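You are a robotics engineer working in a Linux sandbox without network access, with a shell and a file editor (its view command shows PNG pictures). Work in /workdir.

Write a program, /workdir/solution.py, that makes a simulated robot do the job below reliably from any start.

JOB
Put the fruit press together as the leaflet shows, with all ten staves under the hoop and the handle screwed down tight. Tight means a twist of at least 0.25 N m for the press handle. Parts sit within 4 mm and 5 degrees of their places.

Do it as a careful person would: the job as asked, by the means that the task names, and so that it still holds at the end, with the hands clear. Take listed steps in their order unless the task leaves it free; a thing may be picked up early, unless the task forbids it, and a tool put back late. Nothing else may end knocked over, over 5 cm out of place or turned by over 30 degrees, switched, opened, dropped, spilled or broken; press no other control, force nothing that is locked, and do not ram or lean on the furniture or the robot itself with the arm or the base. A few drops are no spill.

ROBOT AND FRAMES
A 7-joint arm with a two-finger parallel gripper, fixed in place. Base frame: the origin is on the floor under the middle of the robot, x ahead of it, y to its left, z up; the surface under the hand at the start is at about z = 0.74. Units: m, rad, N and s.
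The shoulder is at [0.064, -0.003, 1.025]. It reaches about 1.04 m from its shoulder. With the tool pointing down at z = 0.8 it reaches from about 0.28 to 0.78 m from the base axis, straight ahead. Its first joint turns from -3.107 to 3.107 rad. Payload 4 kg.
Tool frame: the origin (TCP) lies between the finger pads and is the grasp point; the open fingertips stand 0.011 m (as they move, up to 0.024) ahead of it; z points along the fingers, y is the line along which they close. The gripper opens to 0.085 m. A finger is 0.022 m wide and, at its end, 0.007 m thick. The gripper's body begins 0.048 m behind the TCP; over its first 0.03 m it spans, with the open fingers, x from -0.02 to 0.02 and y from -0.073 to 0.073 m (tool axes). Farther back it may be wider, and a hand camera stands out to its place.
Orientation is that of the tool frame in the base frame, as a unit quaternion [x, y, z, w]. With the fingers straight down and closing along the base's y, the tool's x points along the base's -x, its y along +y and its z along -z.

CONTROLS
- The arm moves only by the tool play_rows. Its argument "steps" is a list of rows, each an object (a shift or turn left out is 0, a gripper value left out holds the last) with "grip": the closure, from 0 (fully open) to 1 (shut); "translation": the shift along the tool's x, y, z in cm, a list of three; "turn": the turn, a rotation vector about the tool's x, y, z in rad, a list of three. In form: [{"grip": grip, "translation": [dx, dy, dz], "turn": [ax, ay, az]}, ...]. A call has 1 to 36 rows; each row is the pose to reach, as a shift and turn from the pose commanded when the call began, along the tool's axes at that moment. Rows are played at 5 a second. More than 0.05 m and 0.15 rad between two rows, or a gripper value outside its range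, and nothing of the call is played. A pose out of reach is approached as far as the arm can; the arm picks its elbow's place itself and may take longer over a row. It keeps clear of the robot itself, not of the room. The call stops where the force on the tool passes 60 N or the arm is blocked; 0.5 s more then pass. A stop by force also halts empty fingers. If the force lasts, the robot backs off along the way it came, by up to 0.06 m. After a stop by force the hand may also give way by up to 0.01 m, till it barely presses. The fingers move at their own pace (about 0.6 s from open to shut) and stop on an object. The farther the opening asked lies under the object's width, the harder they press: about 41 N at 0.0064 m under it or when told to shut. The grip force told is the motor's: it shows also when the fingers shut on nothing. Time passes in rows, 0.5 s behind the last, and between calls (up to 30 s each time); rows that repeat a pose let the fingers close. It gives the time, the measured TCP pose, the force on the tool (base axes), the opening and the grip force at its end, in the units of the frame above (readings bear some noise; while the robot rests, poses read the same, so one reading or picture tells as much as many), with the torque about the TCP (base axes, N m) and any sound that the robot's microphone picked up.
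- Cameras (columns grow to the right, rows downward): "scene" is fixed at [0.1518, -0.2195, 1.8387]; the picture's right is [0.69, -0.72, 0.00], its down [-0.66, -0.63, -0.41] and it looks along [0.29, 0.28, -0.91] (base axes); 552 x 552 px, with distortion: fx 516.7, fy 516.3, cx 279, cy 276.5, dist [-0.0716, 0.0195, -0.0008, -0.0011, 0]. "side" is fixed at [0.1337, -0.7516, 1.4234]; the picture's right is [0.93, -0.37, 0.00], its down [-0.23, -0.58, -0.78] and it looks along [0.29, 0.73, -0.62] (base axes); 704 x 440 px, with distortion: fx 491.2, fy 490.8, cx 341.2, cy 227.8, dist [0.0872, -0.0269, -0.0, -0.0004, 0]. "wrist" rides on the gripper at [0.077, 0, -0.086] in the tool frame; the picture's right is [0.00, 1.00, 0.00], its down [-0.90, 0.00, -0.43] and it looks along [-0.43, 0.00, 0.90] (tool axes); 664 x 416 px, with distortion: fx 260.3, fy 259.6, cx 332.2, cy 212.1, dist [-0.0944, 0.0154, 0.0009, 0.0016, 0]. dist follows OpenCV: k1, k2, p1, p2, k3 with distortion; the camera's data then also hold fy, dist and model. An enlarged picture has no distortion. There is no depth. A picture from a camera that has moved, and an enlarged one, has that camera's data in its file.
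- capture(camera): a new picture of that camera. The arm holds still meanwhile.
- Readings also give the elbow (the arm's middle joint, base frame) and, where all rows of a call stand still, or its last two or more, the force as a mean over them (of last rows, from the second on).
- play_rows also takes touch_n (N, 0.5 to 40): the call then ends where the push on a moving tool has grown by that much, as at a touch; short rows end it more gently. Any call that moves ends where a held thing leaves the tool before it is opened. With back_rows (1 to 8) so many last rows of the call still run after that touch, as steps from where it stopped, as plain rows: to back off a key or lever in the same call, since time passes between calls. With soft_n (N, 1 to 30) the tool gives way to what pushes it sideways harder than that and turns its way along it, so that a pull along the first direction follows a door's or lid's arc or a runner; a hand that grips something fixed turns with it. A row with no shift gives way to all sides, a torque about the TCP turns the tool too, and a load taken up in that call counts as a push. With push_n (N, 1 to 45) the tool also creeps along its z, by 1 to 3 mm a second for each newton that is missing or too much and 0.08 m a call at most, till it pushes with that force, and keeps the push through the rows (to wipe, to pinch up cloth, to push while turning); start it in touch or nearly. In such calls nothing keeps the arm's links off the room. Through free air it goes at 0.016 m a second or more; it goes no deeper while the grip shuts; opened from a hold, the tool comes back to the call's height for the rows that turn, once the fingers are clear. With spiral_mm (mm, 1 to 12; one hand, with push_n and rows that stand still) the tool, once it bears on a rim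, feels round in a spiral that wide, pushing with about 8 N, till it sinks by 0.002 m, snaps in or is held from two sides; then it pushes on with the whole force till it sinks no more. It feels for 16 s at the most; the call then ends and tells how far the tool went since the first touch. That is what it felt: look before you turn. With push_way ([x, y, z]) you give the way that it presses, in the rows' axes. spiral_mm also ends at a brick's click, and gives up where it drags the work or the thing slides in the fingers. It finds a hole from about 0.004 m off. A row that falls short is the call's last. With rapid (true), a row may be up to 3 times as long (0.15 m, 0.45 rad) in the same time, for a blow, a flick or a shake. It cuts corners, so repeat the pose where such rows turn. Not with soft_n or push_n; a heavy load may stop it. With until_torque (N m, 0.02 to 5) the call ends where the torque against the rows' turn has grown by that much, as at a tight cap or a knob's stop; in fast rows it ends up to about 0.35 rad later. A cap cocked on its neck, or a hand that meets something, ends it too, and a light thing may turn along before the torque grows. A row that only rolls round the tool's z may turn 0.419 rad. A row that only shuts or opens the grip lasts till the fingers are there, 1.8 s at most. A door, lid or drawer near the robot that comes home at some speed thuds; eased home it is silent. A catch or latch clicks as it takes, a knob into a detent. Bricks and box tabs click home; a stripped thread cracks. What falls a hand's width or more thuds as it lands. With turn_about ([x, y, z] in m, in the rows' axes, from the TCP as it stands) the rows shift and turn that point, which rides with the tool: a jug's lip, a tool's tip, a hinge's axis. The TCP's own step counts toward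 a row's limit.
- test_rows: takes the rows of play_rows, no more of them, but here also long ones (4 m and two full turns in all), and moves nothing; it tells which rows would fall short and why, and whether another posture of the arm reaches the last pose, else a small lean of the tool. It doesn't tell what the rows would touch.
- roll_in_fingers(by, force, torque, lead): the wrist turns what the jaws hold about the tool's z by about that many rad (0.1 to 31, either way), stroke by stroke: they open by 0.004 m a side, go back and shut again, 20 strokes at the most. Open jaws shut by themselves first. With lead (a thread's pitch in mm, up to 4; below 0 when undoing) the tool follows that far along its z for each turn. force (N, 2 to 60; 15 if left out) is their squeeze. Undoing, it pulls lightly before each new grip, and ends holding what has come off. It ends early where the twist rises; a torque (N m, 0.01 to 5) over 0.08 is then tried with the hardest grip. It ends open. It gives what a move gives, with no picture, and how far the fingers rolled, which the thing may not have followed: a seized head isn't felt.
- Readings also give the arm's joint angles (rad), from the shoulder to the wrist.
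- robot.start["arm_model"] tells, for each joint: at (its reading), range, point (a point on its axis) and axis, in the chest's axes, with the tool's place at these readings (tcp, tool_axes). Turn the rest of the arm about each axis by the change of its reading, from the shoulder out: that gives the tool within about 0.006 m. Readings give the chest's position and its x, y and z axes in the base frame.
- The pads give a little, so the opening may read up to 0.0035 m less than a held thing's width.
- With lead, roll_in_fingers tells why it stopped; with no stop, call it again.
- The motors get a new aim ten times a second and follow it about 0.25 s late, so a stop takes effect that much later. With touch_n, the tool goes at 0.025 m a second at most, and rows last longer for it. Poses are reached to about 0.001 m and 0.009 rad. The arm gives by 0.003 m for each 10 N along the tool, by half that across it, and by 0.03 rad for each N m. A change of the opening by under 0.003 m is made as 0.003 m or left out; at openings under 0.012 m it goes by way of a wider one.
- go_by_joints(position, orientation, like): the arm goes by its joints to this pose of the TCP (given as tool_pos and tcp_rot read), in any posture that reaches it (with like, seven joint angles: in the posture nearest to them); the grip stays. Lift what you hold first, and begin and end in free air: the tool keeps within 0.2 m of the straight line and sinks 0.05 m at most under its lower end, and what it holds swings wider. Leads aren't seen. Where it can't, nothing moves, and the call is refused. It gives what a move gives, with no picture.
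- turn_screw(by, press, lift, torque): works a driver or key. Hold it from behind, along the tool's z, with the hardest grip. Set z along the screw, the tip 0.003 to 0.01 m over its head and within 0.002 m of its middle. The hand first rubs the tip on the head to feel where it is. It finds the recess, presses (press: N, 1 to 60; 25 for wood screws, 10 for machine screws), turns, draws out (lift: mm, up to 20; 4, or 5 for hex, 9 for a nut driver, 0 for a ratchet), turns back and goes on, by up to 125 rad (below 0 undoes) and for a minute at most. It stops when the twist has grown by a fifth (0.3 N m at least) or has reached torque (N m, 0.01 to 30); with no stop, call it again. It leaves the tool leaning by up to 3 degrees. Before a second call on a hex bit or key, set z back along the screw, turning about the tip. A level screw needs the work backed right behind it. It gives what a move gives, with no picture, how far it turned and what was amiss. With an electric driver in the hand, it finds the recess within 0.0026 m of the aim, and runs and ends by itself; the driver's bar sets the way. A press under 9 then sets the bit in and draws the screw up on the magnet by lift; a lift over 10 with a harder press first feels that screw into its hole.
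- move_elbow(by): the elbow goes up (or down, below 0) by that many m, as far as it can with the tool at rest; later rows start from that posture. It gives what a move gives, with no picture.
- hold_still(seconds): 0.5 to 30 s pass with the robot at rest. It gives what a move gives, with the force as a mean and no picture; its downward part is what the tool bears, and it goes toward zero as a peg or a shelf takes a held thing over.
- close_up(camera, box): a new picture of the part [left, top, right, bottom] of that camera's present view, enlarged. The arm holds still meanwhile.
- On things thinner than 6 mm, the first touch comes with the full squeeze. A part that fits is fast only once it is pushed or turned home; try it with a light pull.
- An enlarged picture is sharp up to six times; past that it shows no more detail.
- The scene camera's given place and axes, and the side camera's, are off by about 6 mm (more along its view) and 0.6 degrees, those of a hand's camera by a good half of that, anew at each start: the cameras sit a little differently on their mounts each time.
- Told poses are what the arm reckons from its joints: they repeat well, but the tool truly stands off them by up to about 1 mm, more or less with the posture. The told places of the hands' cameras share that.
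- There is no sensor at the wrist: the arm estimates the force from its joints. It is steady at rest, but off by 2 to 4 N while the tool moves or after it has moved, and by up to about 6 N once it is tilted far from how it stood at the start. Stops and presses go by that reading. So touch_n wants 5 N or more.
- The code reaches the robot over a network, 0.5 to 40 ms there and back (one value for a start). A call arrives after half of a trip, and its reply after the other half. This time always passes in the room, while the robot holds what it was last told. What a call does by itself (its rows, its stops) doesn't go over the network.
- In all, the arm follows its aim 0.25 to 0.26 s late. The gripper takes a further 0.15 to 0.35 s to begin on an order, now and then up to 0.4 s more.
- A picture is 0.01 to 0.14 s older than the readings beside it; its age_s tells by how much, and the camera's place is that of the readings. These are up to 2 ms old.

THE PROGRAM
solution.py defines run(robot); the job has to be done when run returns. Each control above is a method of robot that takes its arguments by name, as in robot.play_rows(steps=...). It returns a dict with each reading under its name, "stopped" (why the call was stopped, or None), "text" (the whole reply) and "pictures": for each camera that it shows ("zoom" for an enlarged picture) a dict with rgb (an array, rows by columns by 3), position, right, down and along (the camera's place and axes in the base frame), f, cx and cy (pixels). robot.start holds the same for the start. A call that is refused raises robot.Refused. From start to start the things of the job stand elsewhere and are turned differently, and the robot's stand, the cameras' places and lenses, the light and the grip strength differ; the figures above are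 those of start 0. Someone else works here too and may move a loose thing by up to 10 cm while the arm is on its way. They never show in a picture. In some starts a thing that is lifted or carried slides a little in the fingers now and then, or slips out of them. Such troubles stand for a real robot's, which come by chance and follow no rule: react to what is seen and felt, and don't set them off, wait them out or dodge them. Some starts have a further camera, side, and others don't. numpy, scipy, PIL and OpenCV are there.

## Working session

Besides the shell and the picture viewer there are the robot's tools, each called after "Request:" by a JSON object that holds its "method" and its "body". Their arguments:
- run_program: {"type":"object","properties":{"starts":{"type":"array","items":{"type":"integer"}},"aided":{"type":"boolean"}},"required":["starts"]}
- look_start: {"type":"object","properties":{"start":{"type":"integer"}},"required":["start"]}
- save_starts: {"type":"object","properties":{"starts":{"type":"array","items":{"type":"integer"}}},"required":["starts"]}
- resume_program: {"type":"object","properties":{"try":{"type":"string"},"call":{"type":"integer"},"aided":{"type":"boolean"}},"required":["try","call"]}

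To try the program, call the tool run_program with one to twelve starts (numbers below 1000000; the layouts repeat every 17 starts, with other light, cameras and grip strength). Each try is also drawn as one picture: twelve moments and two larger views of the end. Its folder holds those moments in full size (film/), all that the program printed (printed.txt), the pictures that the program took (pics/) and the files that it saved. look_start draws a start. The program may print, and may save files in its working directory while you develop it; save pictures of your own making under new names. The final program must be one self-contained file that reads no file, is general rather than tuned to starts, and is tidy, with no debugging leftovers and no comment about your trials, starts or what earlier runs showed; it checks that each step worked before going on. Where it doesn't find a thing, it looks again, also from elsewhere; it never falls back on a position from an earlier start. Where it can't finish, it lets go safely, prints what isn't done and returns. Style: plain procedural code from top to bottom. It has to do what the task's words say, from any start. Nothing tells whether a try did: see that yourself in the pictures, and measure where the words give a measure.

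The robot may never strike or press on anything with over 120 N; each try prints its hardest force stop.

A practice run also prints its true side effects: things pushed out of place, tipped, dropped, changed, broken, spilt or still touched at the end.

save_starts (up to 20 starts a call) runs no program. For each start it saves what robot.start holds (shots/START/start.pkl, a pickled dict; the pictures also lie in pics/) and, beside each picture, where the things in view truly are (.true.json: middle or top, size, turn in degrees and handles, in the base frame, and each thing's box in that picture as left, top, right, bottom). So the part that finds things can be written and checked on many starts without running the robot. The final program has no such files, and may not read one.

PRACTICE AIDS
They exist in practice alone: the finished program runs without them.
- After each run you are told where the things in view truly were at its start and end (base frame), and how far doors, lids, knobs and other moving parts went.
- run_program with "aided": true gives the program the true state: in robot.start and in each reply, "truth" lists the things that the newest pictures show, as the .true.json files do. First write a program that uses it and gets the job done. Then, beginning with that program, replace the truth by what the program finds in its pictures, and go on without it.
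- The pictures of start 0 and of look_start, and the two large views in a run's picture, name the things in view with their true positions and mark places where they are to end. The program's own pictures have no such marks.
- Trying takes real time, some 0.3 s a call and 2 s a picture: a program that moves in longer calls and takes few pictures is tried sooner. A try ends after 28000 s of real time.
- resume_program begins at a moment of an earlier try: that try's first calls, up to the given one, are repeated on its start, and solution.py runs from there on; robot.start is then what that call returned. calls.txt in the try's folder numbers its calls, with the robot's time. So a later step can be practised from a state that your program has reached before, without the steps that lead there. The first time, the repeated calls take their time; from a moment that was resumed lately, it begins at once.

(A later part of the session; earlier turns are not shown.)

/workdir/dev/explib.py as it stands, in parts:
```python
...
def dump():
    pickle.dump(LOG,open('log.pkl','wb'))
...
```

```bash
cd /workdir; d=$(ls -d runs/* | tail -1); ls $d; cut -c1-200 $d/printed.txt | head -50
```

```text
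calls.txt
film
film.png
log.pkl
pics
printed.txt
solution.py
goj [ 0.51  -0.075  0.99 ] err [ 0.4 -0.1  0.1] [6. 1. 1.] F [-1.7, 1.7, -0.3] w 0.0851 0.1 None dt 14.2 real 21.6 [-0.168, 0.4, 0.005, 1.539, -0.007, 1.206, -2.466]
move [ 0.5451 -0.0558  0.94  ] err [ 0.2 -0.3  0.6] [-10.  -1.   1.] F [0.6, 1.2, 0.1] w 0.0851 0.0 None dt 1.0 real 1.6 [-0.103, 0.515, 0.014, 1.522, 0.003, 1.105, -2.527]
move [ 0.51  -0.075  0.99 ] err [-1.2 -0.4 -0.6] [ 4. -1.  3.] F [-0.3, 0.3, -0.4] w 0.0851 0.0 None dt 0.9 real 1.5 [-0.157, 0.396, 0.023, 1.546, -0.014, 1.201, -2.456]
goj [ 0.51  -0.075  0.99 ] err [-0.4  0.2 -0.3] [ 2.  1. -0.] F [-1.2, -1.1, 0.1] w 0.0851 0.0 None dt 3.0 real 5.0 [-0.162, 0.398, 0.01, 1.541, -0.007, 1.204, -1.667]
move [ 0.5207 -0.0365  0.94  ] err [ 0.2 -0.3 -0. ] [-3.  0. -0.] F [0.2, 0.0, -0.5] w 0.0851 0.1 None dt 0.9 real 1.6 [-0.075, 0.461, 0.007, 1.614, 0.002, 1.065, -1.763]
move [ 0.51  -0.075  0.99 ] err [ 0.2 -0.4  0.7] [-0. -3. -1.] F [-1.3, 1.1, -1.5] w 0.0851 0.1 None dt 1.0 real 1.0 [-0.152, 0.394, 0.024, 1.543, -0.009, 1.201, -1.665]
goj [ 0.51  -0.075  0.99 ] err [ 0.1 -0.2  0.4] [-2.  1. -1.] F [-1.3, 0.1, -1.3] w 0.0851 0.1 None dt 3.2 real 5.3 [-0.176, 0.4, -0.012, 1.539, 0.007, 1.204, -0.78]
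move [ 0.4865 -0.0427  0.94  ] err [-0.4  0.2 -0.6] [-2.  1. -1.] F [-1.3, 0.0, -2.6] w 0.0851 0.0 None dt 1.0 real 1.6 [-0.115, 0.393, -0.021, 1.73, 0.012, 1.019, -0.853]
move [ 0.51  -0.075  0.99 ] err [ 0.4 -0.4  0.1] [ 6. -5.  1.] F [-2.8, 0.3, -1.7] w 0.0851 0.0 None dt 0.9 real 1.5 [-0.176, 0.396, -0.007, 1.543, -0.003, 1.199, -0.77]
goj [ 0.51  -0.075  0.99 ] err [ 0.  -0.1  0. ] [ 4.  4. -2.] F [-1.3, 0.9, -0.6] w 0.0851 0.1 None dt 3.4 real 4.0 [-0.176, 0.4, -0.009, 1.538, 0.0, 1.206, 0.164]
move [ 0.47   -0.0749  0.94  ] err [-0.2  0.  -0.3] [-4. -4. -2.] F [-0.5, 1.0, -1.4] w 0.0851 0.0 None dt 0.9 real 1.7 [-0.188, 0.365, -0.009, 1.773, 0.005, 0.998, 0.175]
move [ 0.51  -0.075  0.99 ] err [ 0.3 -0.1 -0.3] [ 2. -0.  6.] F [-0.2, 1.5, -1.1] w 0.0851 0.1 None dt 0.9 real 1.6 [-0.176, 0.398, -0.009, 1.541, 0.002, 1.203, 0.171]
goj [ 0.51  -0.075  0.99 ] err [ 0.1  0.1 -0.1] [ 0.  0. -3.] F [0.3, 0.4, 1.0] w 0.0851 0.0 None dt 3.2 real 3.7 [-0.192, 0.398, -0.035, 1.541, 0.014, 1.203, 1.011]
move [ 0.4839 -0.1053  0.94  ] err [ 0.2 -0.2 -0. ] [ 3. -1.  4.] F [0.3, -1.0, 0.5] w 0.0851 0.0 None dt 0.9 real 1.6 [-0.267, 0.41, -0.028, 1.698, 0.01, 1.033, 1.1]
move [ 0.51  -0.075  0.99 ] err [-0.2  0.2 -0.7] [-1.  2. -3.] F [-2.2, -1.2, -1.6] w 0.0851 0.1 None dt 1.0 real 1.0 [-0.194, 0.4, -0.038, 1.541, 0.017, 1.203, 1.007]
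goj [ 0.51  -0.075  0.99 ] err [-0.2 -0.2  0.2] [ 2. -1. -3.] F [0.4, 0.0, -0.7] w 0.0851 0.0 None dt 3.4 real 3.6 [-0.166, 0.396, 0.003, 1.545, -0.002, 1.199, 1.925]
move [ 0.5175 -0.1143  0.94  ] err [-0.1  0.1 -0. ] [1. 2. 7.] F [-1.6, 0.3, -0.5] w 0.0851 0.0 None dt 0.9 real 1.5 [-0.243, 0.482, 0.009, 1.58, -0.003, 1.082, 2.016]
move [ 0.51  -0.075  0.99 ] err [-0.3  0.2  0.3] [-1. -2. -3.] F [0.3, 0.8, -2.1] w 0.0851 0.0 None dt 0.9 real 1.6 [-0.171, 0.396, -0.005, 1.545, 0.003, 1.199, 1.918]
goj [ 0.51  -0.075  0.99 ] err [-0.3  0.1 -0.1] [ 2. -1. -0.] F [-0.2, 2.7, 0.0] w 0.0851 0.0 None dt 2.7 real 4.5 [-0.197, 0.398, -0.042, 1.543, 0.017, 1.201, 2.611]
move [ 0.541  -0.1003  0.94  ] err [ 0.1 -0.7 -0.1] [ 1.  2. -2.] F [-0.8, 1.1, -0.6] w 0.0851 0.1 None dt 1.0 real 0.9 [-0.236, 0.525, -0.038, 1.506, 0.021, 1.112, 2.649]
move [ 0.51  -0.075  0.99 ] err [-0.1  0.6  0.7] [-1. -2. -0.] F [-0.9, 0.6, -0.6] w 0.0851 0.1 None dt 1.0 real 1.2 [-0.206, 0.398, -0.056, 1.543, 0.023, 1.201, 2.602]
move [ 0.51  -0.075  0.99 ] err [ 0.   0.3 -0.8] [ 2. -1. -2.] F [-0.8, 1.1, 0.0] w 0.0851 0.0 None dt 0.7 real 1.5 [-0.206, 0.4, -0.056, 1.543, 0.023, 1.199, 2.602]
move [ 0.51  -0.075  0.99 ] err [ 0.5 -0.5  0.3] [-3.  3.  4.] F [-1.2, 0.0, 0.3] w 0.0851 0.1 None dt 0.7 real 1.2 [-0.204, 0.403, -0.056, 1.534, 0.028, 1.208, 2.606]
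move [ 0.51  -0.075  0.99 ] err [-0.3  0.5 -0.1] [-5.  4.  2.] F [-1.3, 0.1, -0.3] w 0.0851 0.1 None dt 0.7 real 1.2 [-0.204, 0.401, -0.058, 1.539, 0.028, 1.204, 2.602]
move [ 0.51  -0.075  0.99 ] err [-0.1 -0.3 -0.2] [ 2. -5. -5.] F [-1.5, 0.3, 0.4] w 0.0851 0.2 None dt 0.7 real 1.2 [-0.211, 0.398, -0.058, 1.545, 0.021, 1.197, 2.604]
move [ 0.5105 -0.075   0.99  ] err [0.  0.4 0.3] [ 2. -5.  4.] F [-1.2, 0.3, 0.1] w 0.0851 0.0 None dt 0.8 real 1.2 [-0.188, 0.396, -0.028, 1.543, 0.009, 1.199, 2.623]
move [ 0.511 -0.075  0.99 ] err [ 0.4 -0.2  0. ] [-5.  4. -5.] F [-1.3, 0.2, 0.7] w 0.0851 0.0 None dt 0.6 real 1.2 [-0.182, 0.403, -0.024, 1.534, 0.016, 1.206, 2.609]
move [ 0.5115 -0.075   0.99  ] err [-0.4  0.2 -0.2] [5. 2. 2.] F [-1.2, 0.1, 0.5] w 0.0851 0.1 None dt 0.7 real 1.1 [-0.19, 0.403, -0.028, 1.534, 0.007, 1.208, 2.623]
move [ 0.5115 -0.075   0.99  ] err [ 0.5 -0.5 -0.2] [-2. -6.  4.] F [-0.4, 0.0, 1.4] w 0.0851 0.1 None dt 0.8 real 1.2 [-0.187, 0.4, -0.026, 1.539, 0.012, 1.197, 2.618]
move [ 0.5115 -0.076   0.99  ] err [-0.5 -0.3  0.1] [ 3.  1. -6.] F [0.7, 1.0, 0.4] w 0.0851 0.1 None dt 0.7 real 1.5 [-0.19, 0.403, -0.026, 1.534, 0.007, 1.208, 2.618]
move [ 0.5115 -0.077   0.99  ] err [-0.2  0.8  0. ] [-1.  9.  4.] F [0.6, 1.7, -0.3] w 0.0851 0.2 None dt 0.7 real 1.2 [-0.185, 0.407, -0.026, 1.529, 0.014, 1.215, 2.618]
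move [ 0.5115 -0.078   0.99  ] err [ 0.1 -0.9  0.5] [-2. -6.  2.] F [0.8, 2.5, 0.1] w 0.0851 0.1 None dt 0.7 real 1.2 [-0.194, 0.4, -0.026, 1.538, 0.012, 1.199, 2.625]
goj [ 0.51  -0.075  1.04 ] err [-0.1 -0.2 -0.4] [-2. -2.  0.] F [-1.5, 1.4, 0.7] w 0.0851 0.1 None dt 7.7 real 11.8 [-0.168, 0.361, 0.0, 1.431, 0.002, 1.346, 0.168]
goj [ 0.45 -0.3   1.02] err [ 0.2 -0.4 -0.1] [-2. -4. -3.] F [1.3, 0.1, -1.7] w 0.0851 0.1 None dt 2.3 real 4.0 [-0.351, 0.527, -0.007, 1.374, 0.52, 1.415, -0.396]
grip [ 0.4502 -0.3004  1.0199] err [0.  0.3 0. ] [0. 1. 2.] F [1.4, 0.2, -1.7] w 0.0851 0.1 None dt 0.7 real 0.9 [-0.349, 0.525, -0.005, 1.374, 0.52, 1.414, -0.396]
grip [ 0.4502 -0.3001  1.0199] err [0. 0. 0.] [0. 0. 0.] F [1.4, 0.2, -1.6] w 0.0513 0.1 None dt 1.2 real 1.8 [-0.351, 0.525, -0.005, 1.374, 0.52, 1.414, -0.396]
grip [ 0.4502 -0.3001  1.0199] err [0. 0. 0.] [0. 0. 0.] F [1.4, 0.2, -1.6] w 0.0211 0.0 None dt 1.1 real 1.6 [-0.351, 0.525, -0.005, 1.374, 0.52, 1.414, -0.396]
grip [ 0.4502 -0.3001  1.0199] err [0. 0. 0.] [0. 0. 0.] F [1.4, 0.2, -1.6] w 0.0 30.5 None dt 1.2 real 2.1 [-0.351, 0.525, -0.005, 1.374, 0.52, 1.414, -0.396]
goj [ 0.45 -0.3   1.02] err [ 0.2 -0.1  0.4] [-2.  2. -1.] F [0.5, 0.5, 0.0] w 0.0 31.2 None dt 5.2 real 10.0 [-0.351, 0.529, -0.009, 1.368, 0.522, 1.422, 1.178]
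grip [ 0.4502 -0.3001  1.0204] err [ 0.   0.  -0.1] [0. 0. 0.] F [0.4, 0.4, 0.1] w 0.0847 0.1 None dt 1.5 real 2.7 [-0.351, 0.529, -0.009, 1.368, 0.522, 1.422, 1.178]
grip [ 0.4502 -0.3001  1.0203] err [0. 0. 0.] [0. 0. 0.] F [0.5, 0.6, 0.1] w 0.0508 0.0 None dt 1.2 real 1.9 [-0.351, 0.529, -0.009, 1.368, 0.522, 1.422, 1.178]
grip [ 0.4502 -0.3001  1.0203] err [0. 0. 0.] [0. 0. 0.] F [0.5, 0.5, 0.1] w 0.0209 0.0 None dt 1.3 real 1.5 [-0.351, 0.529, -0.009, 1.368, 0.522, 1.422, 1.178]
grip [ 0.4502 -0.3001  1.0203] err [0. 0. 0.] [0. 0. 0.] F [0.5, 0.4, 0.1] w 0.0 32.9 None dt 1.1 real 1.9 [-0.351, 0.529, -0.009, 1.368, 0.522, 1.422, 1.178]
grip [ 0.4502 -0.3001  1.0203] err [0.  0.  0.1] [0. 0. 0.] F [0.4, 0.5, 0.1] w 0.0851 0.0 None dt 1.6 real 2.7 [-0.351, 0.529, -0.009, 1.368, 0.522, 1.422, 1.178]
goj [ 0.35 -0.25  1.  ] err [ 0.  -0.1 -0.4] [-4. -4.  2.] F [1.0, -1.1, 0.1] w 0.0851 0.1 None dt 2.1 real 3.2 [-0.716, 0.225, 0.0, 1.758, 0.0, 1.155, 0.717]
goj [ 0.691 -0.235  0.874] err [ 0.2  0.  -0.1] [-3.  0.  4.] F [0.5, 2.4, 0.0] w 0.0851 0.1 None dt 7.2 real 9.6 [-0.349, 1.044, 0.023, 0.698, -0.017, 1.401, -1.473]
goj [ 0.691 -0.235  0.874] err [-0.1 -0.4 -0.1] [-2.  2.  4.] F [-0.9, 2.3, -0.3] w 0.0851 0.1 None dt 6.0 real 9.9 [-0.361, 1.044, -0.012, 0.696, 0.012, 1.401, 0.354]
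goj [ 0.691 -0.235  0.874] err [0.3 0.  0.4] [-3.  0.  4.] F [0.0, 0.1, 1.0] w 0.0851 0.1 None dt 5.1 real 7.3 [-0.368, 1.042, -0.038, 0.7, 0.038, 1.398, 1.902]
goj [ 0.462 -0.344  0.87 ] err [-0.5  0.4  0. ] [-4. -1.  1.] F [-0.9, 1.4, -0.6] w 0.0851 0.1 None dt 2.7 real 4.2 [-0.716, 0.681, -0.009, 1.471, 0.01, 0.986, 2.264]
goj [ 0.462 -0.344  0.87 ] err [-0.1 -0.1 -0.2] [ 2.  2. -0.] F [0.8, -0.7, -0.2] w 0.0851 0.0 None dt 5.2 real 7.1 [-0.702, 0.684, 0.017, 1.463, -0.012, 0.997, 0.719]
```

```bash
cd /workdir; cp runs/005_start0/log.pkl dev/log5.pkl; cat > dev/hand.py <<'E'
import pickle,numpy as np,cv2
from scipy.spatial.transform import Rotation as Rot
L=pickle.load(open('dev/log5.pkl','rb'))
def proj(c,P):
    q=np.atleast_2d(P)-c['position']; z=q@c['along']
    return np.c_[c['cx']+c['f']*(q@c['right'])/z,c['cy']+c['f']*(q@c['down'])/z]
out=[]
for l in [l for l in L if l['tag']=='hand']:
    c=l['pic']; im=cv2.resize(c['rgb'][:,:,::-1].copy(),None,fx=1.5,fy=1.5); p=np.array(l['last']['tool_pos']); R=Rot.from_quat(l['last']['tcp_rot']).as_matrix()
    im=(255*(im/255.)**0.6).astype(np.uint8)
    ax=R[:,0] if abs(R[:,0]@c['along'])<0.5 else R[:,1]
    for a in np.arange(-0.12,0.121,0.02):
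        u=proj(c,[p+a*ax+R[:,2]*0.02,p+a*ax-R[:,2]*0.24])*1.5; cv2.line(im,tuple(u[0].astype(int)),tuple(u[1].astype(int)),(0,0,255) if abs(a)<1e-6 else (0,200,0),1)
        cv2.putText(im,'%d'%round(a*1000),tuple(u[0].astype(int)+[-10,12]),0,0.4,(255,0,0),1)
    for b in np.arange(-0.24,0.021,0.02):
        u=proj(c,[p-0.12*ax+R[:,2]*b,p+0.12*ax+R[:,2]*b])*1.5; cv2.line(im,tuple(u[0].astype(int)),tuple(u[1].astype(int)),(0,0,255) if abs(b)<1e-6 else (0,200,0),1)
        cv2.putText(im,'%d'%round(b*1000),tuple(u[0].astype(int)),0,0.4,(255,0,0),1)
    out.append(im[:,200:-200])
cv2.imwrite('/tmp/a.png',np.vstack([np.hstack([out[0],out[2]]),np.hstack([out[4],out[6]])]))
f=[l['pic']['rgb'][:,:,::-1] for l in L if l['tag']=='fing']
cv2.imwrite('/tmp/b.png',np.vstack([np.hstack(f[:2]),np.hstack(f[2:4])]))
E
python3 dev/hand.py
```

```text
(no output)
```

View /tmp/a.png

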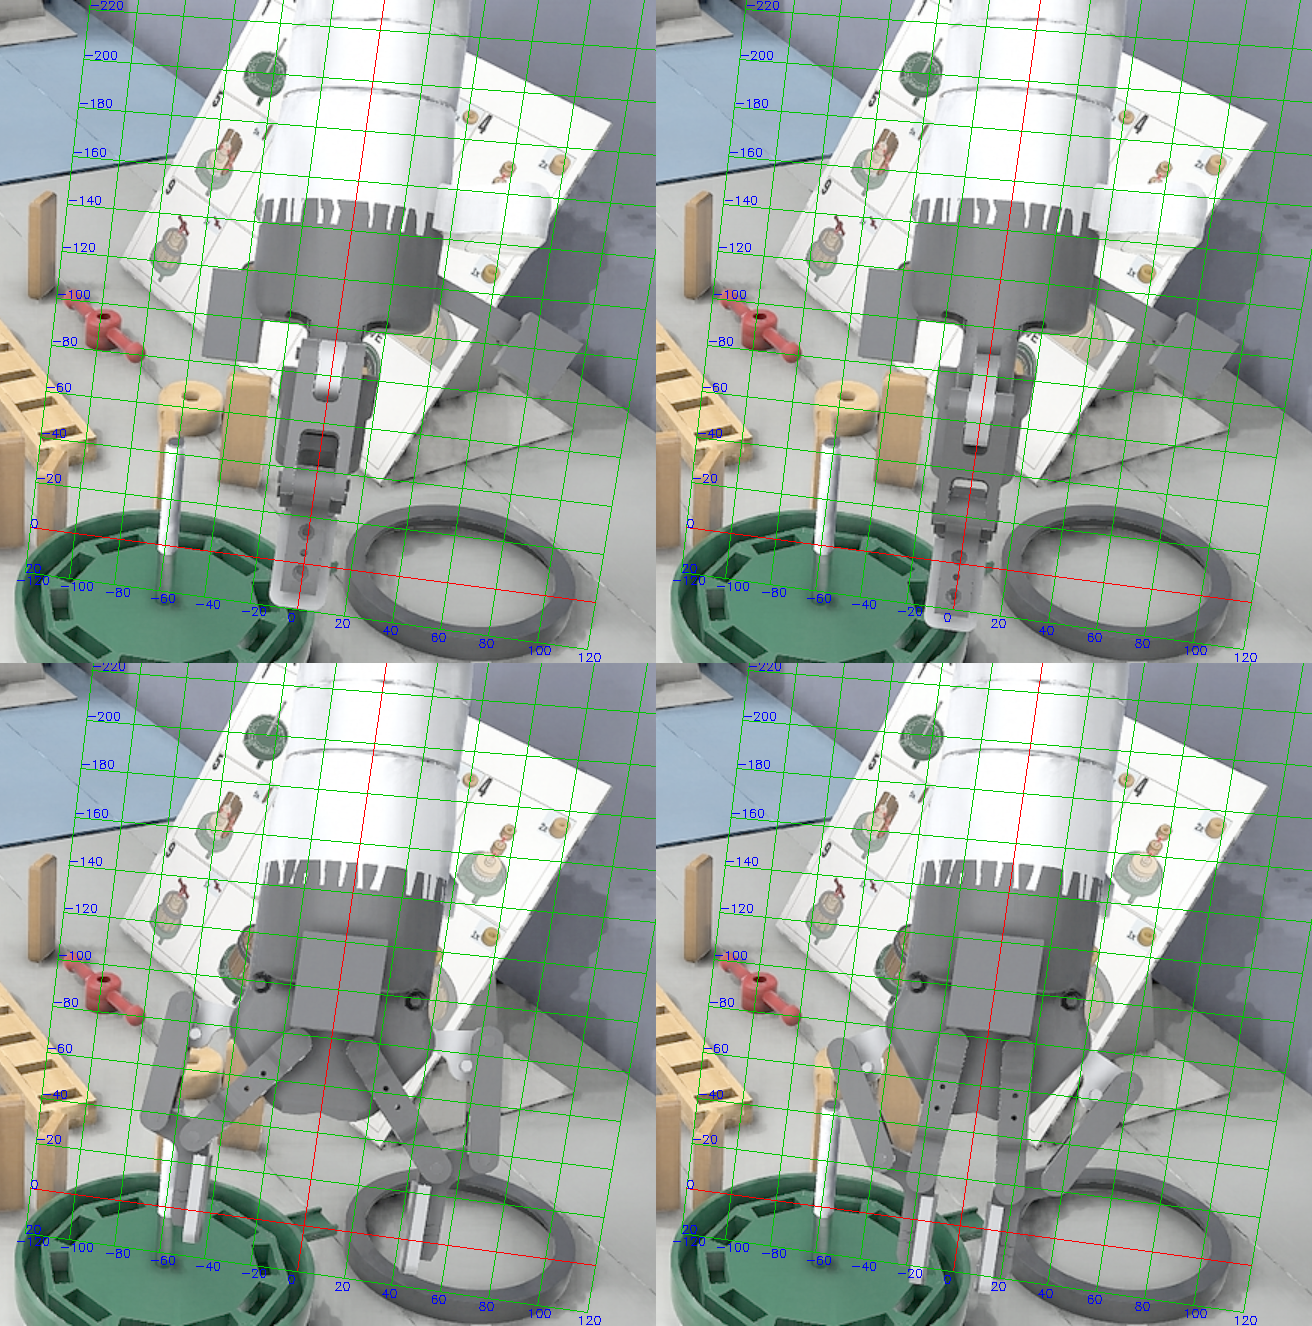

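View /tmp/b.png

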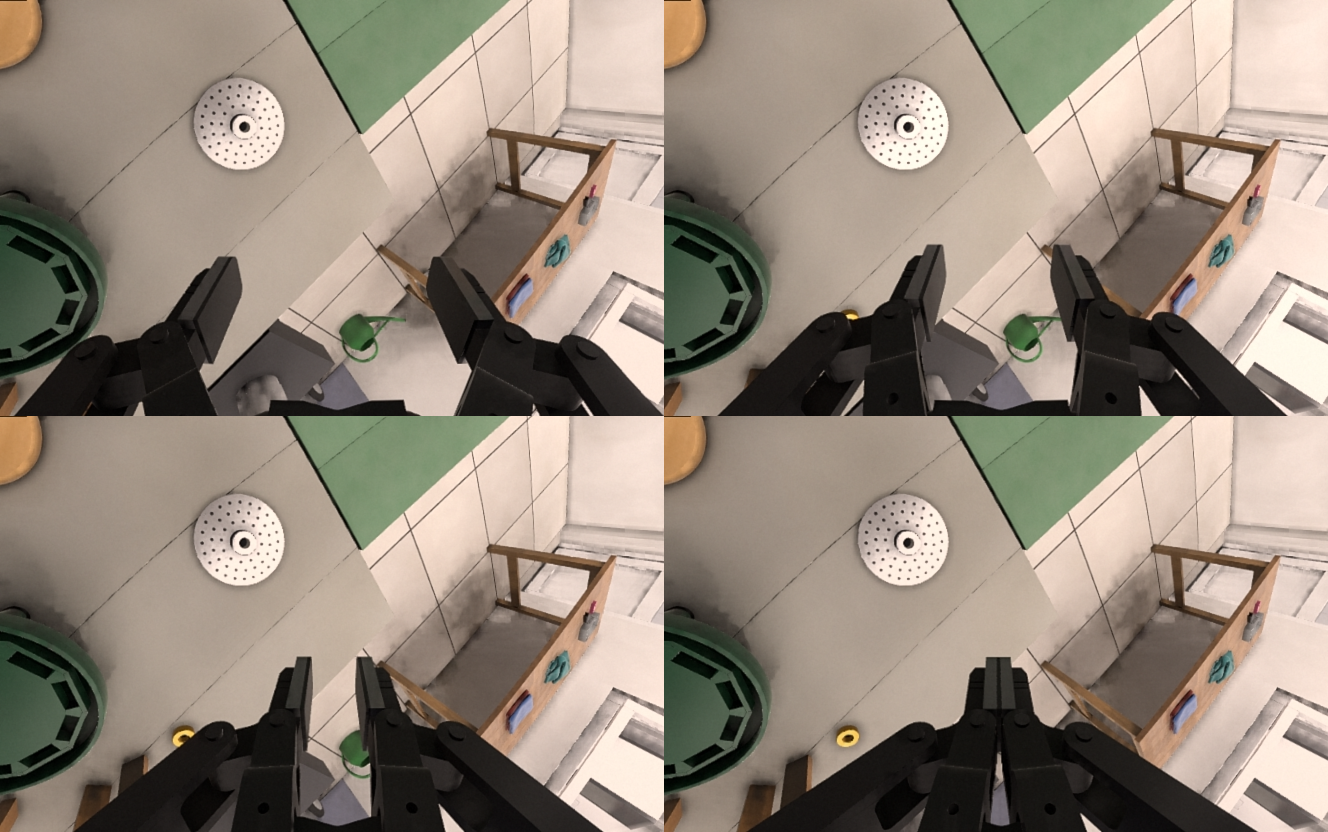

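```bash
cd /workdir; cat > dev/fit0.py <<'E'
import pickle,numpy as np,cv2
from scipy.spatial.transform import Rotation as Rot
from scipy.ndimage import map_coordinates, gaussian_filter
from scipy.optimize import least_squares
np.set_printoptions(precision=4,suppress=True,linewidth=200)
def mkview(c):
    v=dict(c); v['C']=np.array([c['right'],c['down'],c['along']]).T; 
    v['img']=cv2.GaussianBlur(np.sqrt(c['rgb'].astype(np.float32)+4)*16,(0,0),0.7); return v
def proj(v,P,cal=np.zeros(6)):
    q=((P-v['position'])@v['C']-cal[:3])@Rot.from_rotvec(cal[3:]).as_matrix()
    return np.c_[v['cx']+v['f']*q[:,0]/q[:,2],v['cy']+v['f']*q[:,1]/q[:,2]]
def search(v,P,T,w,cal):
    u=proj(v,P,cal); t=proj(v,P+T*1e-4,cal)-u; t/=np.linalg.norm(t,axis=1)[:,None]; n=np.c_[-t[:,1],t[:,0]]
    s=np.arange(-w-1,w+1.01,0.5); prof=0
    for k in (-1.5,0,1.5):
        g=(u[:,None]+n[:,None]*s[None,:,None]+k*t[:,None]).astype(np.float32)
        prof=prof+cv2.remap(v['img'],g[...,0],g[...,1],cv2.INTER_LINEAR,borderMode=cv2.BORDER_REPLICATE)/3
    G=np.linalg.norm(prof[:,2:]-prof[:,:-2],axis=2); s=s[1:-1]
    j=np.argmax((G*np.exp(-0.5*(s/w)**2))[:,1:-1],1)+1; i=np.arange(len(j))
    a,b,c=G[i,j-1],G[i,j],G[i,j+1]; d=np.clip(0.5*(a-c)/np.minimum(a-2*b+c,-1e-6),-1,1)
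    H,W=v['img'].shape[:2]
    ok=(b>3)&(b>=a)&(b>=c)&(u[:,0]>w)&(u[:,0]<W-w)&(u[:,1]>w)&(u[:,1]<H-w)
    return u+n*(s[j]+d*0.5)[:,None],n,ok
def fit(views,model,x,cal,fitcal,ws):
    x=np.array(x,float); n=len(x)
    for w in ws:
        M=[search(v,*model(x,v),w,cal) for v in views]
        def res(y):
            c=y[n:] if fitcal else cal
            return np.concatenate([(((proj(v,model(y[:n],v)[0],c)-m[0])*m[1]).sum(1))[m[2]] for v,m in zip(views,M)])
        r=least_squares(res,np.r_[x,cal] if fitcal else x,loss='cauchy',f_scale=max(0.5,w/4),x_scale=1e-3,max_nfev=15)
        x=r.x[:n]; cal=r.x[n:] if fitcal else cal
    print('n',len(r.fun),'med',np.median(abs(r.fun)))
    return x,cal
def draw(v,P,cal,sc=1.5,g=0.6):
    im=cv2.resize(v['rgb'][:,:,::-1].copy(),None,fx=sc,fy=sc,interpolation=cv2.INTER_CUBIC); im=(255*(im/255.)**g).astype(np.uint8)
    for u in (proj(v,P,cal)+0.5)*sc-0.5: 
        if abs(u).max()<5000: cv2.circle(im,(int(u[0]*16),int(u[1]*16)),12,(0,0,255),-1,cv2.LINE_AA,4)
    return im
def circ(c,r,n=60):
    a=np.arange(n)*2*np.pi/n; e=np.c_[np.cos(a),np.sin(a),0*a]
    return c+r*e,np.c_[-e[:,1],e[:,0],0*a]
def seg(a,b,n):
    a=np.array(a);b=np.array(b); s=(np.arange(n)+1)/(n+1)
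    return a+(b-a)*s[:,None],np.tile((b-a)/np.linalg.norm(b-a),(n,1))
def cat(L): return np.vstack([l[0] for l in L]),np.vstack([l[1] for l in L])
E
cat > dev/m1.py <<'E'
import sys; sys.path.insert(0,'dev')
from fit0 import *
L=pickle.load(open('dev/log5.pkl','rb'))
V=[mkview(l['pic']) for l in L if l['tag']=='base']
print([(v['f'],v['cx'],v['cy']) for v in V[:3]])
def model(x,v):
    cx,cy,z,yaw,r0,r1,hw=x; out=[]
    for k in range(10):
        a=yaw+k*np.pi/5; e=np.array([np.cos(a),np.sin(a),0]); t=np.array([-e[1],e[0],0]); c=np.array([cx,cy,z])
        out+=[seg(c+e*r0-t*hw,c+e*r0+t*hw,6),seg(c+e*r1-t*hw,c+e*r1+t*hw,6),seg(c+e*r0-t*hw,c+e*r1-t*hw,3),seg(c+e*r0+t*hw,c+e*r1+t*hw,3)]
    return cat(out)
x=[0.51,-0.075,0.79,np.pi/10,0.057,0.071,0.017]; cal=np.zeros(6)
cv2.imwrite('/tmp/a.png',np.vstack([np.hstack([draw(V[i],model(x,0)[0],cal,1) for i in r]) for r in ((0,3),(6,11))]))
E
python3 dev/m1.py
```

```text
[(678.6, 338.0, 342.9), (516.6, 330.6, 376.2), (678.6, 338.0, 342.9)]
```

View /tmp/a.png

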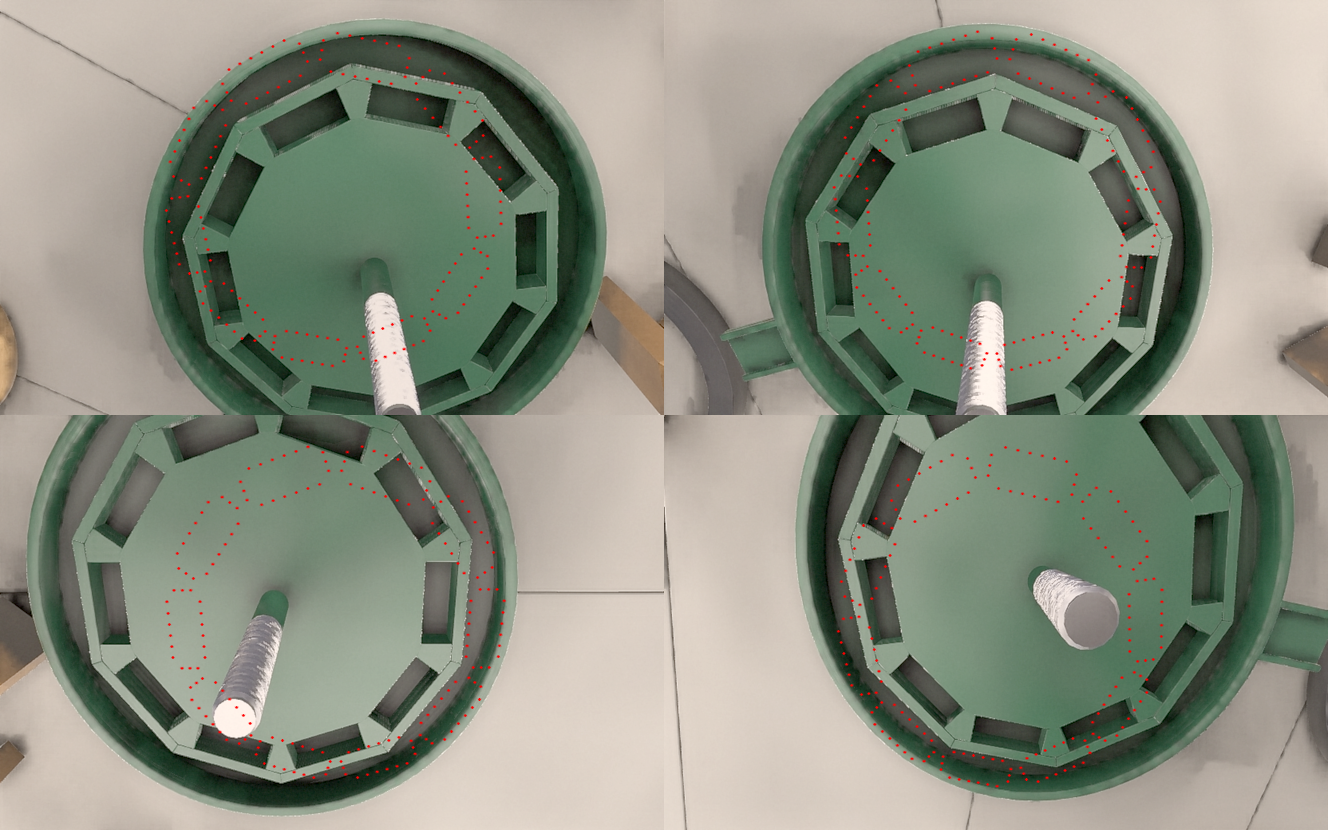

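```bash
cd /workdir; cat >> dev/fit0.py <<'E'
def tri(vs,us):
    A=0;b=0
    for v,u in zip(vs,us):
        d=v['C']@np.array([(u[0]-v['cx'])/v['f'],(u[1]-v['cy'])/v['f'],1]); d/=np.linalg.norm(d); M=np.eye(3)-np.outer(d,d); A=A+M; b=b+M@v['position']
    return np.linalg.solve(A,b)
E
python3 - <<'E'
s=open('/workdir/dev/m1.py').read()
s=s[:s.index('x=[0.51')]+'''
c=tri([V[i] for i in (0,3,6,11)],[(376,269),(323,284),(272,189),(376,163)]); print(c)
top=tri([V[i] for i in (6,11)],[(236,303),(428,204)]); print(top)
x=[*c,np.pi/10,0.057,0.071,0.017]; cal=np.zeros(6)
x,cal=fit(V,model,x,cal,True,[12,8,5,3,2,2]); print(x,cal)
pickle.dump((x,cal),open('dev/cal5.pkl','wb'))
for v in V:
    y,_=fit([v],lambda y,v:model([*y,*x[4:]],v),x[:4],cal,False,[3,2]); print((y-x[:4])*1000)
B=x[:3]
T=[mkview(l['pic']) for l in L if l['tag']=='basetop']
y,_=fit(V[1::2],lambda y,v:circ(np.array(y[:3]),y[3],30),[*B[:2],top[2],0.006],cal,False,[10,6,3,2]); print('top',y)
for r,z in((0.097,B[2]+0.004),(0.092,B[2]+0.004)):
    y2,_=fit(V,lambda y,v:circ(np.array([B[0],B[1],y[0]]),y[1],90),[z,r],cal,False,[8,5,3,2]); print('rim',y2)
cv2.imwrite('/tmp/a.png',np.vstack([np.hstack([draw(V[i],np.vstack([model(x,0)[0],circ(y[:3],y[3],20)[0],circ(np.array([B[0],B[1],y2[0]]),y2[1])[0]]),cal,1) for i in r]) for r in ((0,3),(6,11))]))
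'''
open('/workdir/dev/m1.py','w').write(s)
E
python3 dev/m1.py
```

```text
[(678.6, 338.0, 342.9), (516.6, 330.6, 376.2), (678.6, 338.0, 342.9)]
[ 0.5216 -0.0481  0.79  ]
[ 0.5225 -0.049   0.9193]
n 1958 med 0.18418283432334662
[ 0.5214 -0.0501  0.8002  0.3133  0.0598  0.0726  0.0164] [-0.0009 -0.0003  0.0044 -0.0041  0.0019  0.0003]
n 159 med 0.11820008406659642
[-0.0312  0.0261 -0.0031  0.1833]
n 151 med 0.12037146913688712
[-0.1646 -0.1482  0.1186 -0.5121]
n 148 med 0.09190687482164779
[ 0.2196 -0.1021  0.1477  0.0151]
n 151 med 0.10212056603539832
[0.0327 0.0918 0.3547 0.5764]
n 159 med 0.11182936510637803
[-0.0574  0.0039 -0.0136 -0.1516]
n 159 med 0.120519564375833
[ 0.0705  0.0151 -0.0901 -0.2385]
n 138 med 0.13849638175186607
[-0.0049 -0.0365 -0.0989 -0.4984]
n 147 med 0.12420760382562591
[-0.1552 -0.0631 -0.0591 -0.3741]
n 134 med 0.10497546726755638
[-0.0207  0.0439 -0.286  -1.0229]
n 121 med 0.1079704236887992
[-0.0967 -0.1485 -0.2153  2.6862]
n 141 med 0.10589711620280762
[ 0.0127  0.0778 -0.1615  0.1907]
n 130 med 0.09593124269508527
[-0.0256 -0.1074 -0.1947  0.1748]
n 142 med 0.09626547105046117
[ 0.1207 -0.0385  0.0784 -0.1048]
n 154 med 0.09189564568047287
[-0.1243  0.1078  0.355  -0.1358]
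n 121 med 0.5830446704617537
top [ 0.5213 -0.05    0.9192  0.0053]
n 786 med 0.3260714360516809
rim [0.8043 0.0959]
n 656 med 0.21060815229123722
rim [0.8051 0.0912]
```

View /tmp/a.png

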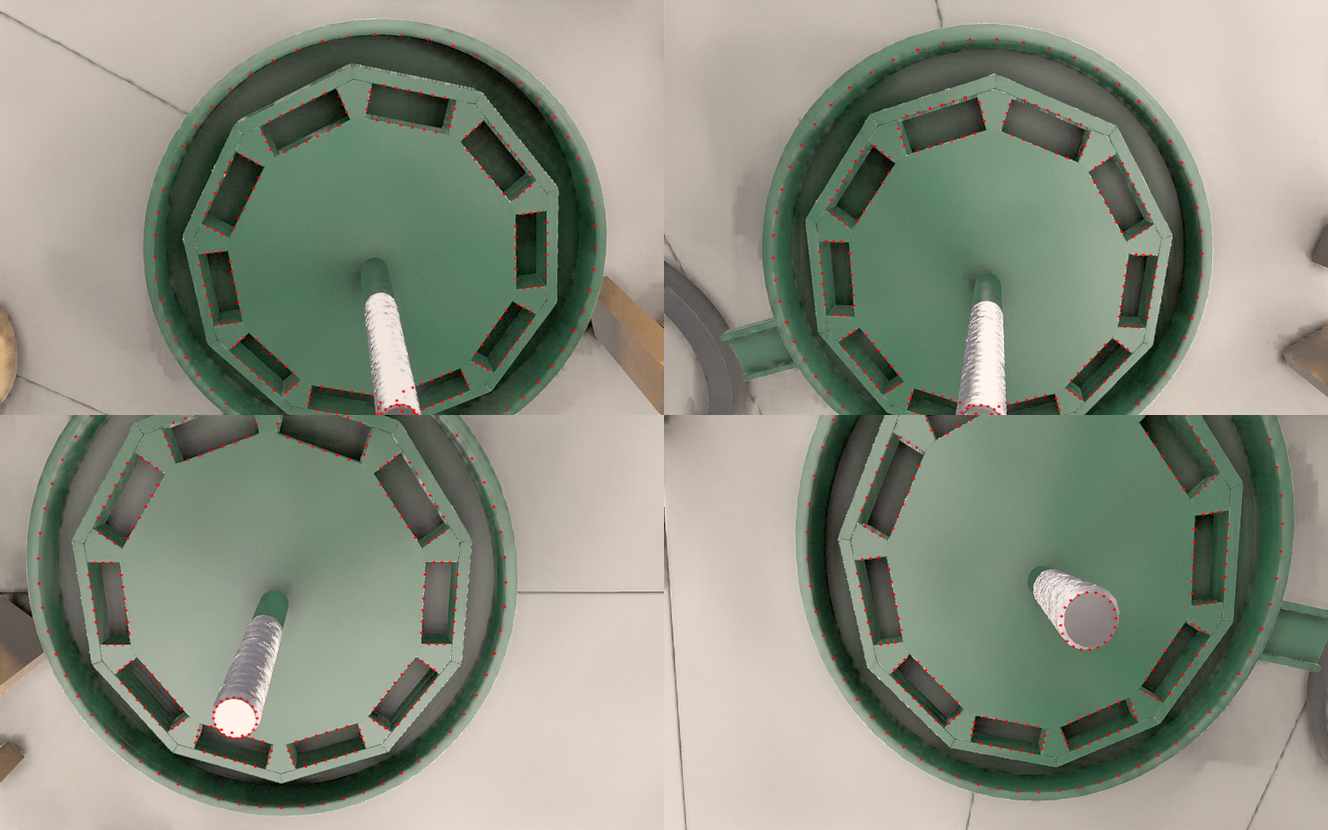

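```bash
cd /workdir; cat > dev/m2.py <<'E'
import sys; sys.path.insert(0,'dev')
from fit0 import *
L=pickle.load(open('dev/log5.pkl','rb'))
g=lambda im:(255*(im[:,:,::-1]/255.)**0.7).astype(np.uint8)
S=[g(l['pic']['rgb']) for l in L if l['tag']=='side']
cv2.imwrite('/tmp/a.png',np.vstack([np.hstack([cv2.resize(s,(640,400)) for s in S[k:k+2]]) for k in (1,3,5)]))
P=[g(l['pic']['rgb']) for l in L if l['tag']=='part']
cv2.imwrite('/tmp/b.png',np.vstack([np.hstack([cv2.resize(s,(443,277),interpolation=cv2.INTER_AREA) for s in P[k:k+3]]) for k in range(0,21,3)]))
E
python3 dev/m2.py
```

```text
(no output)
```

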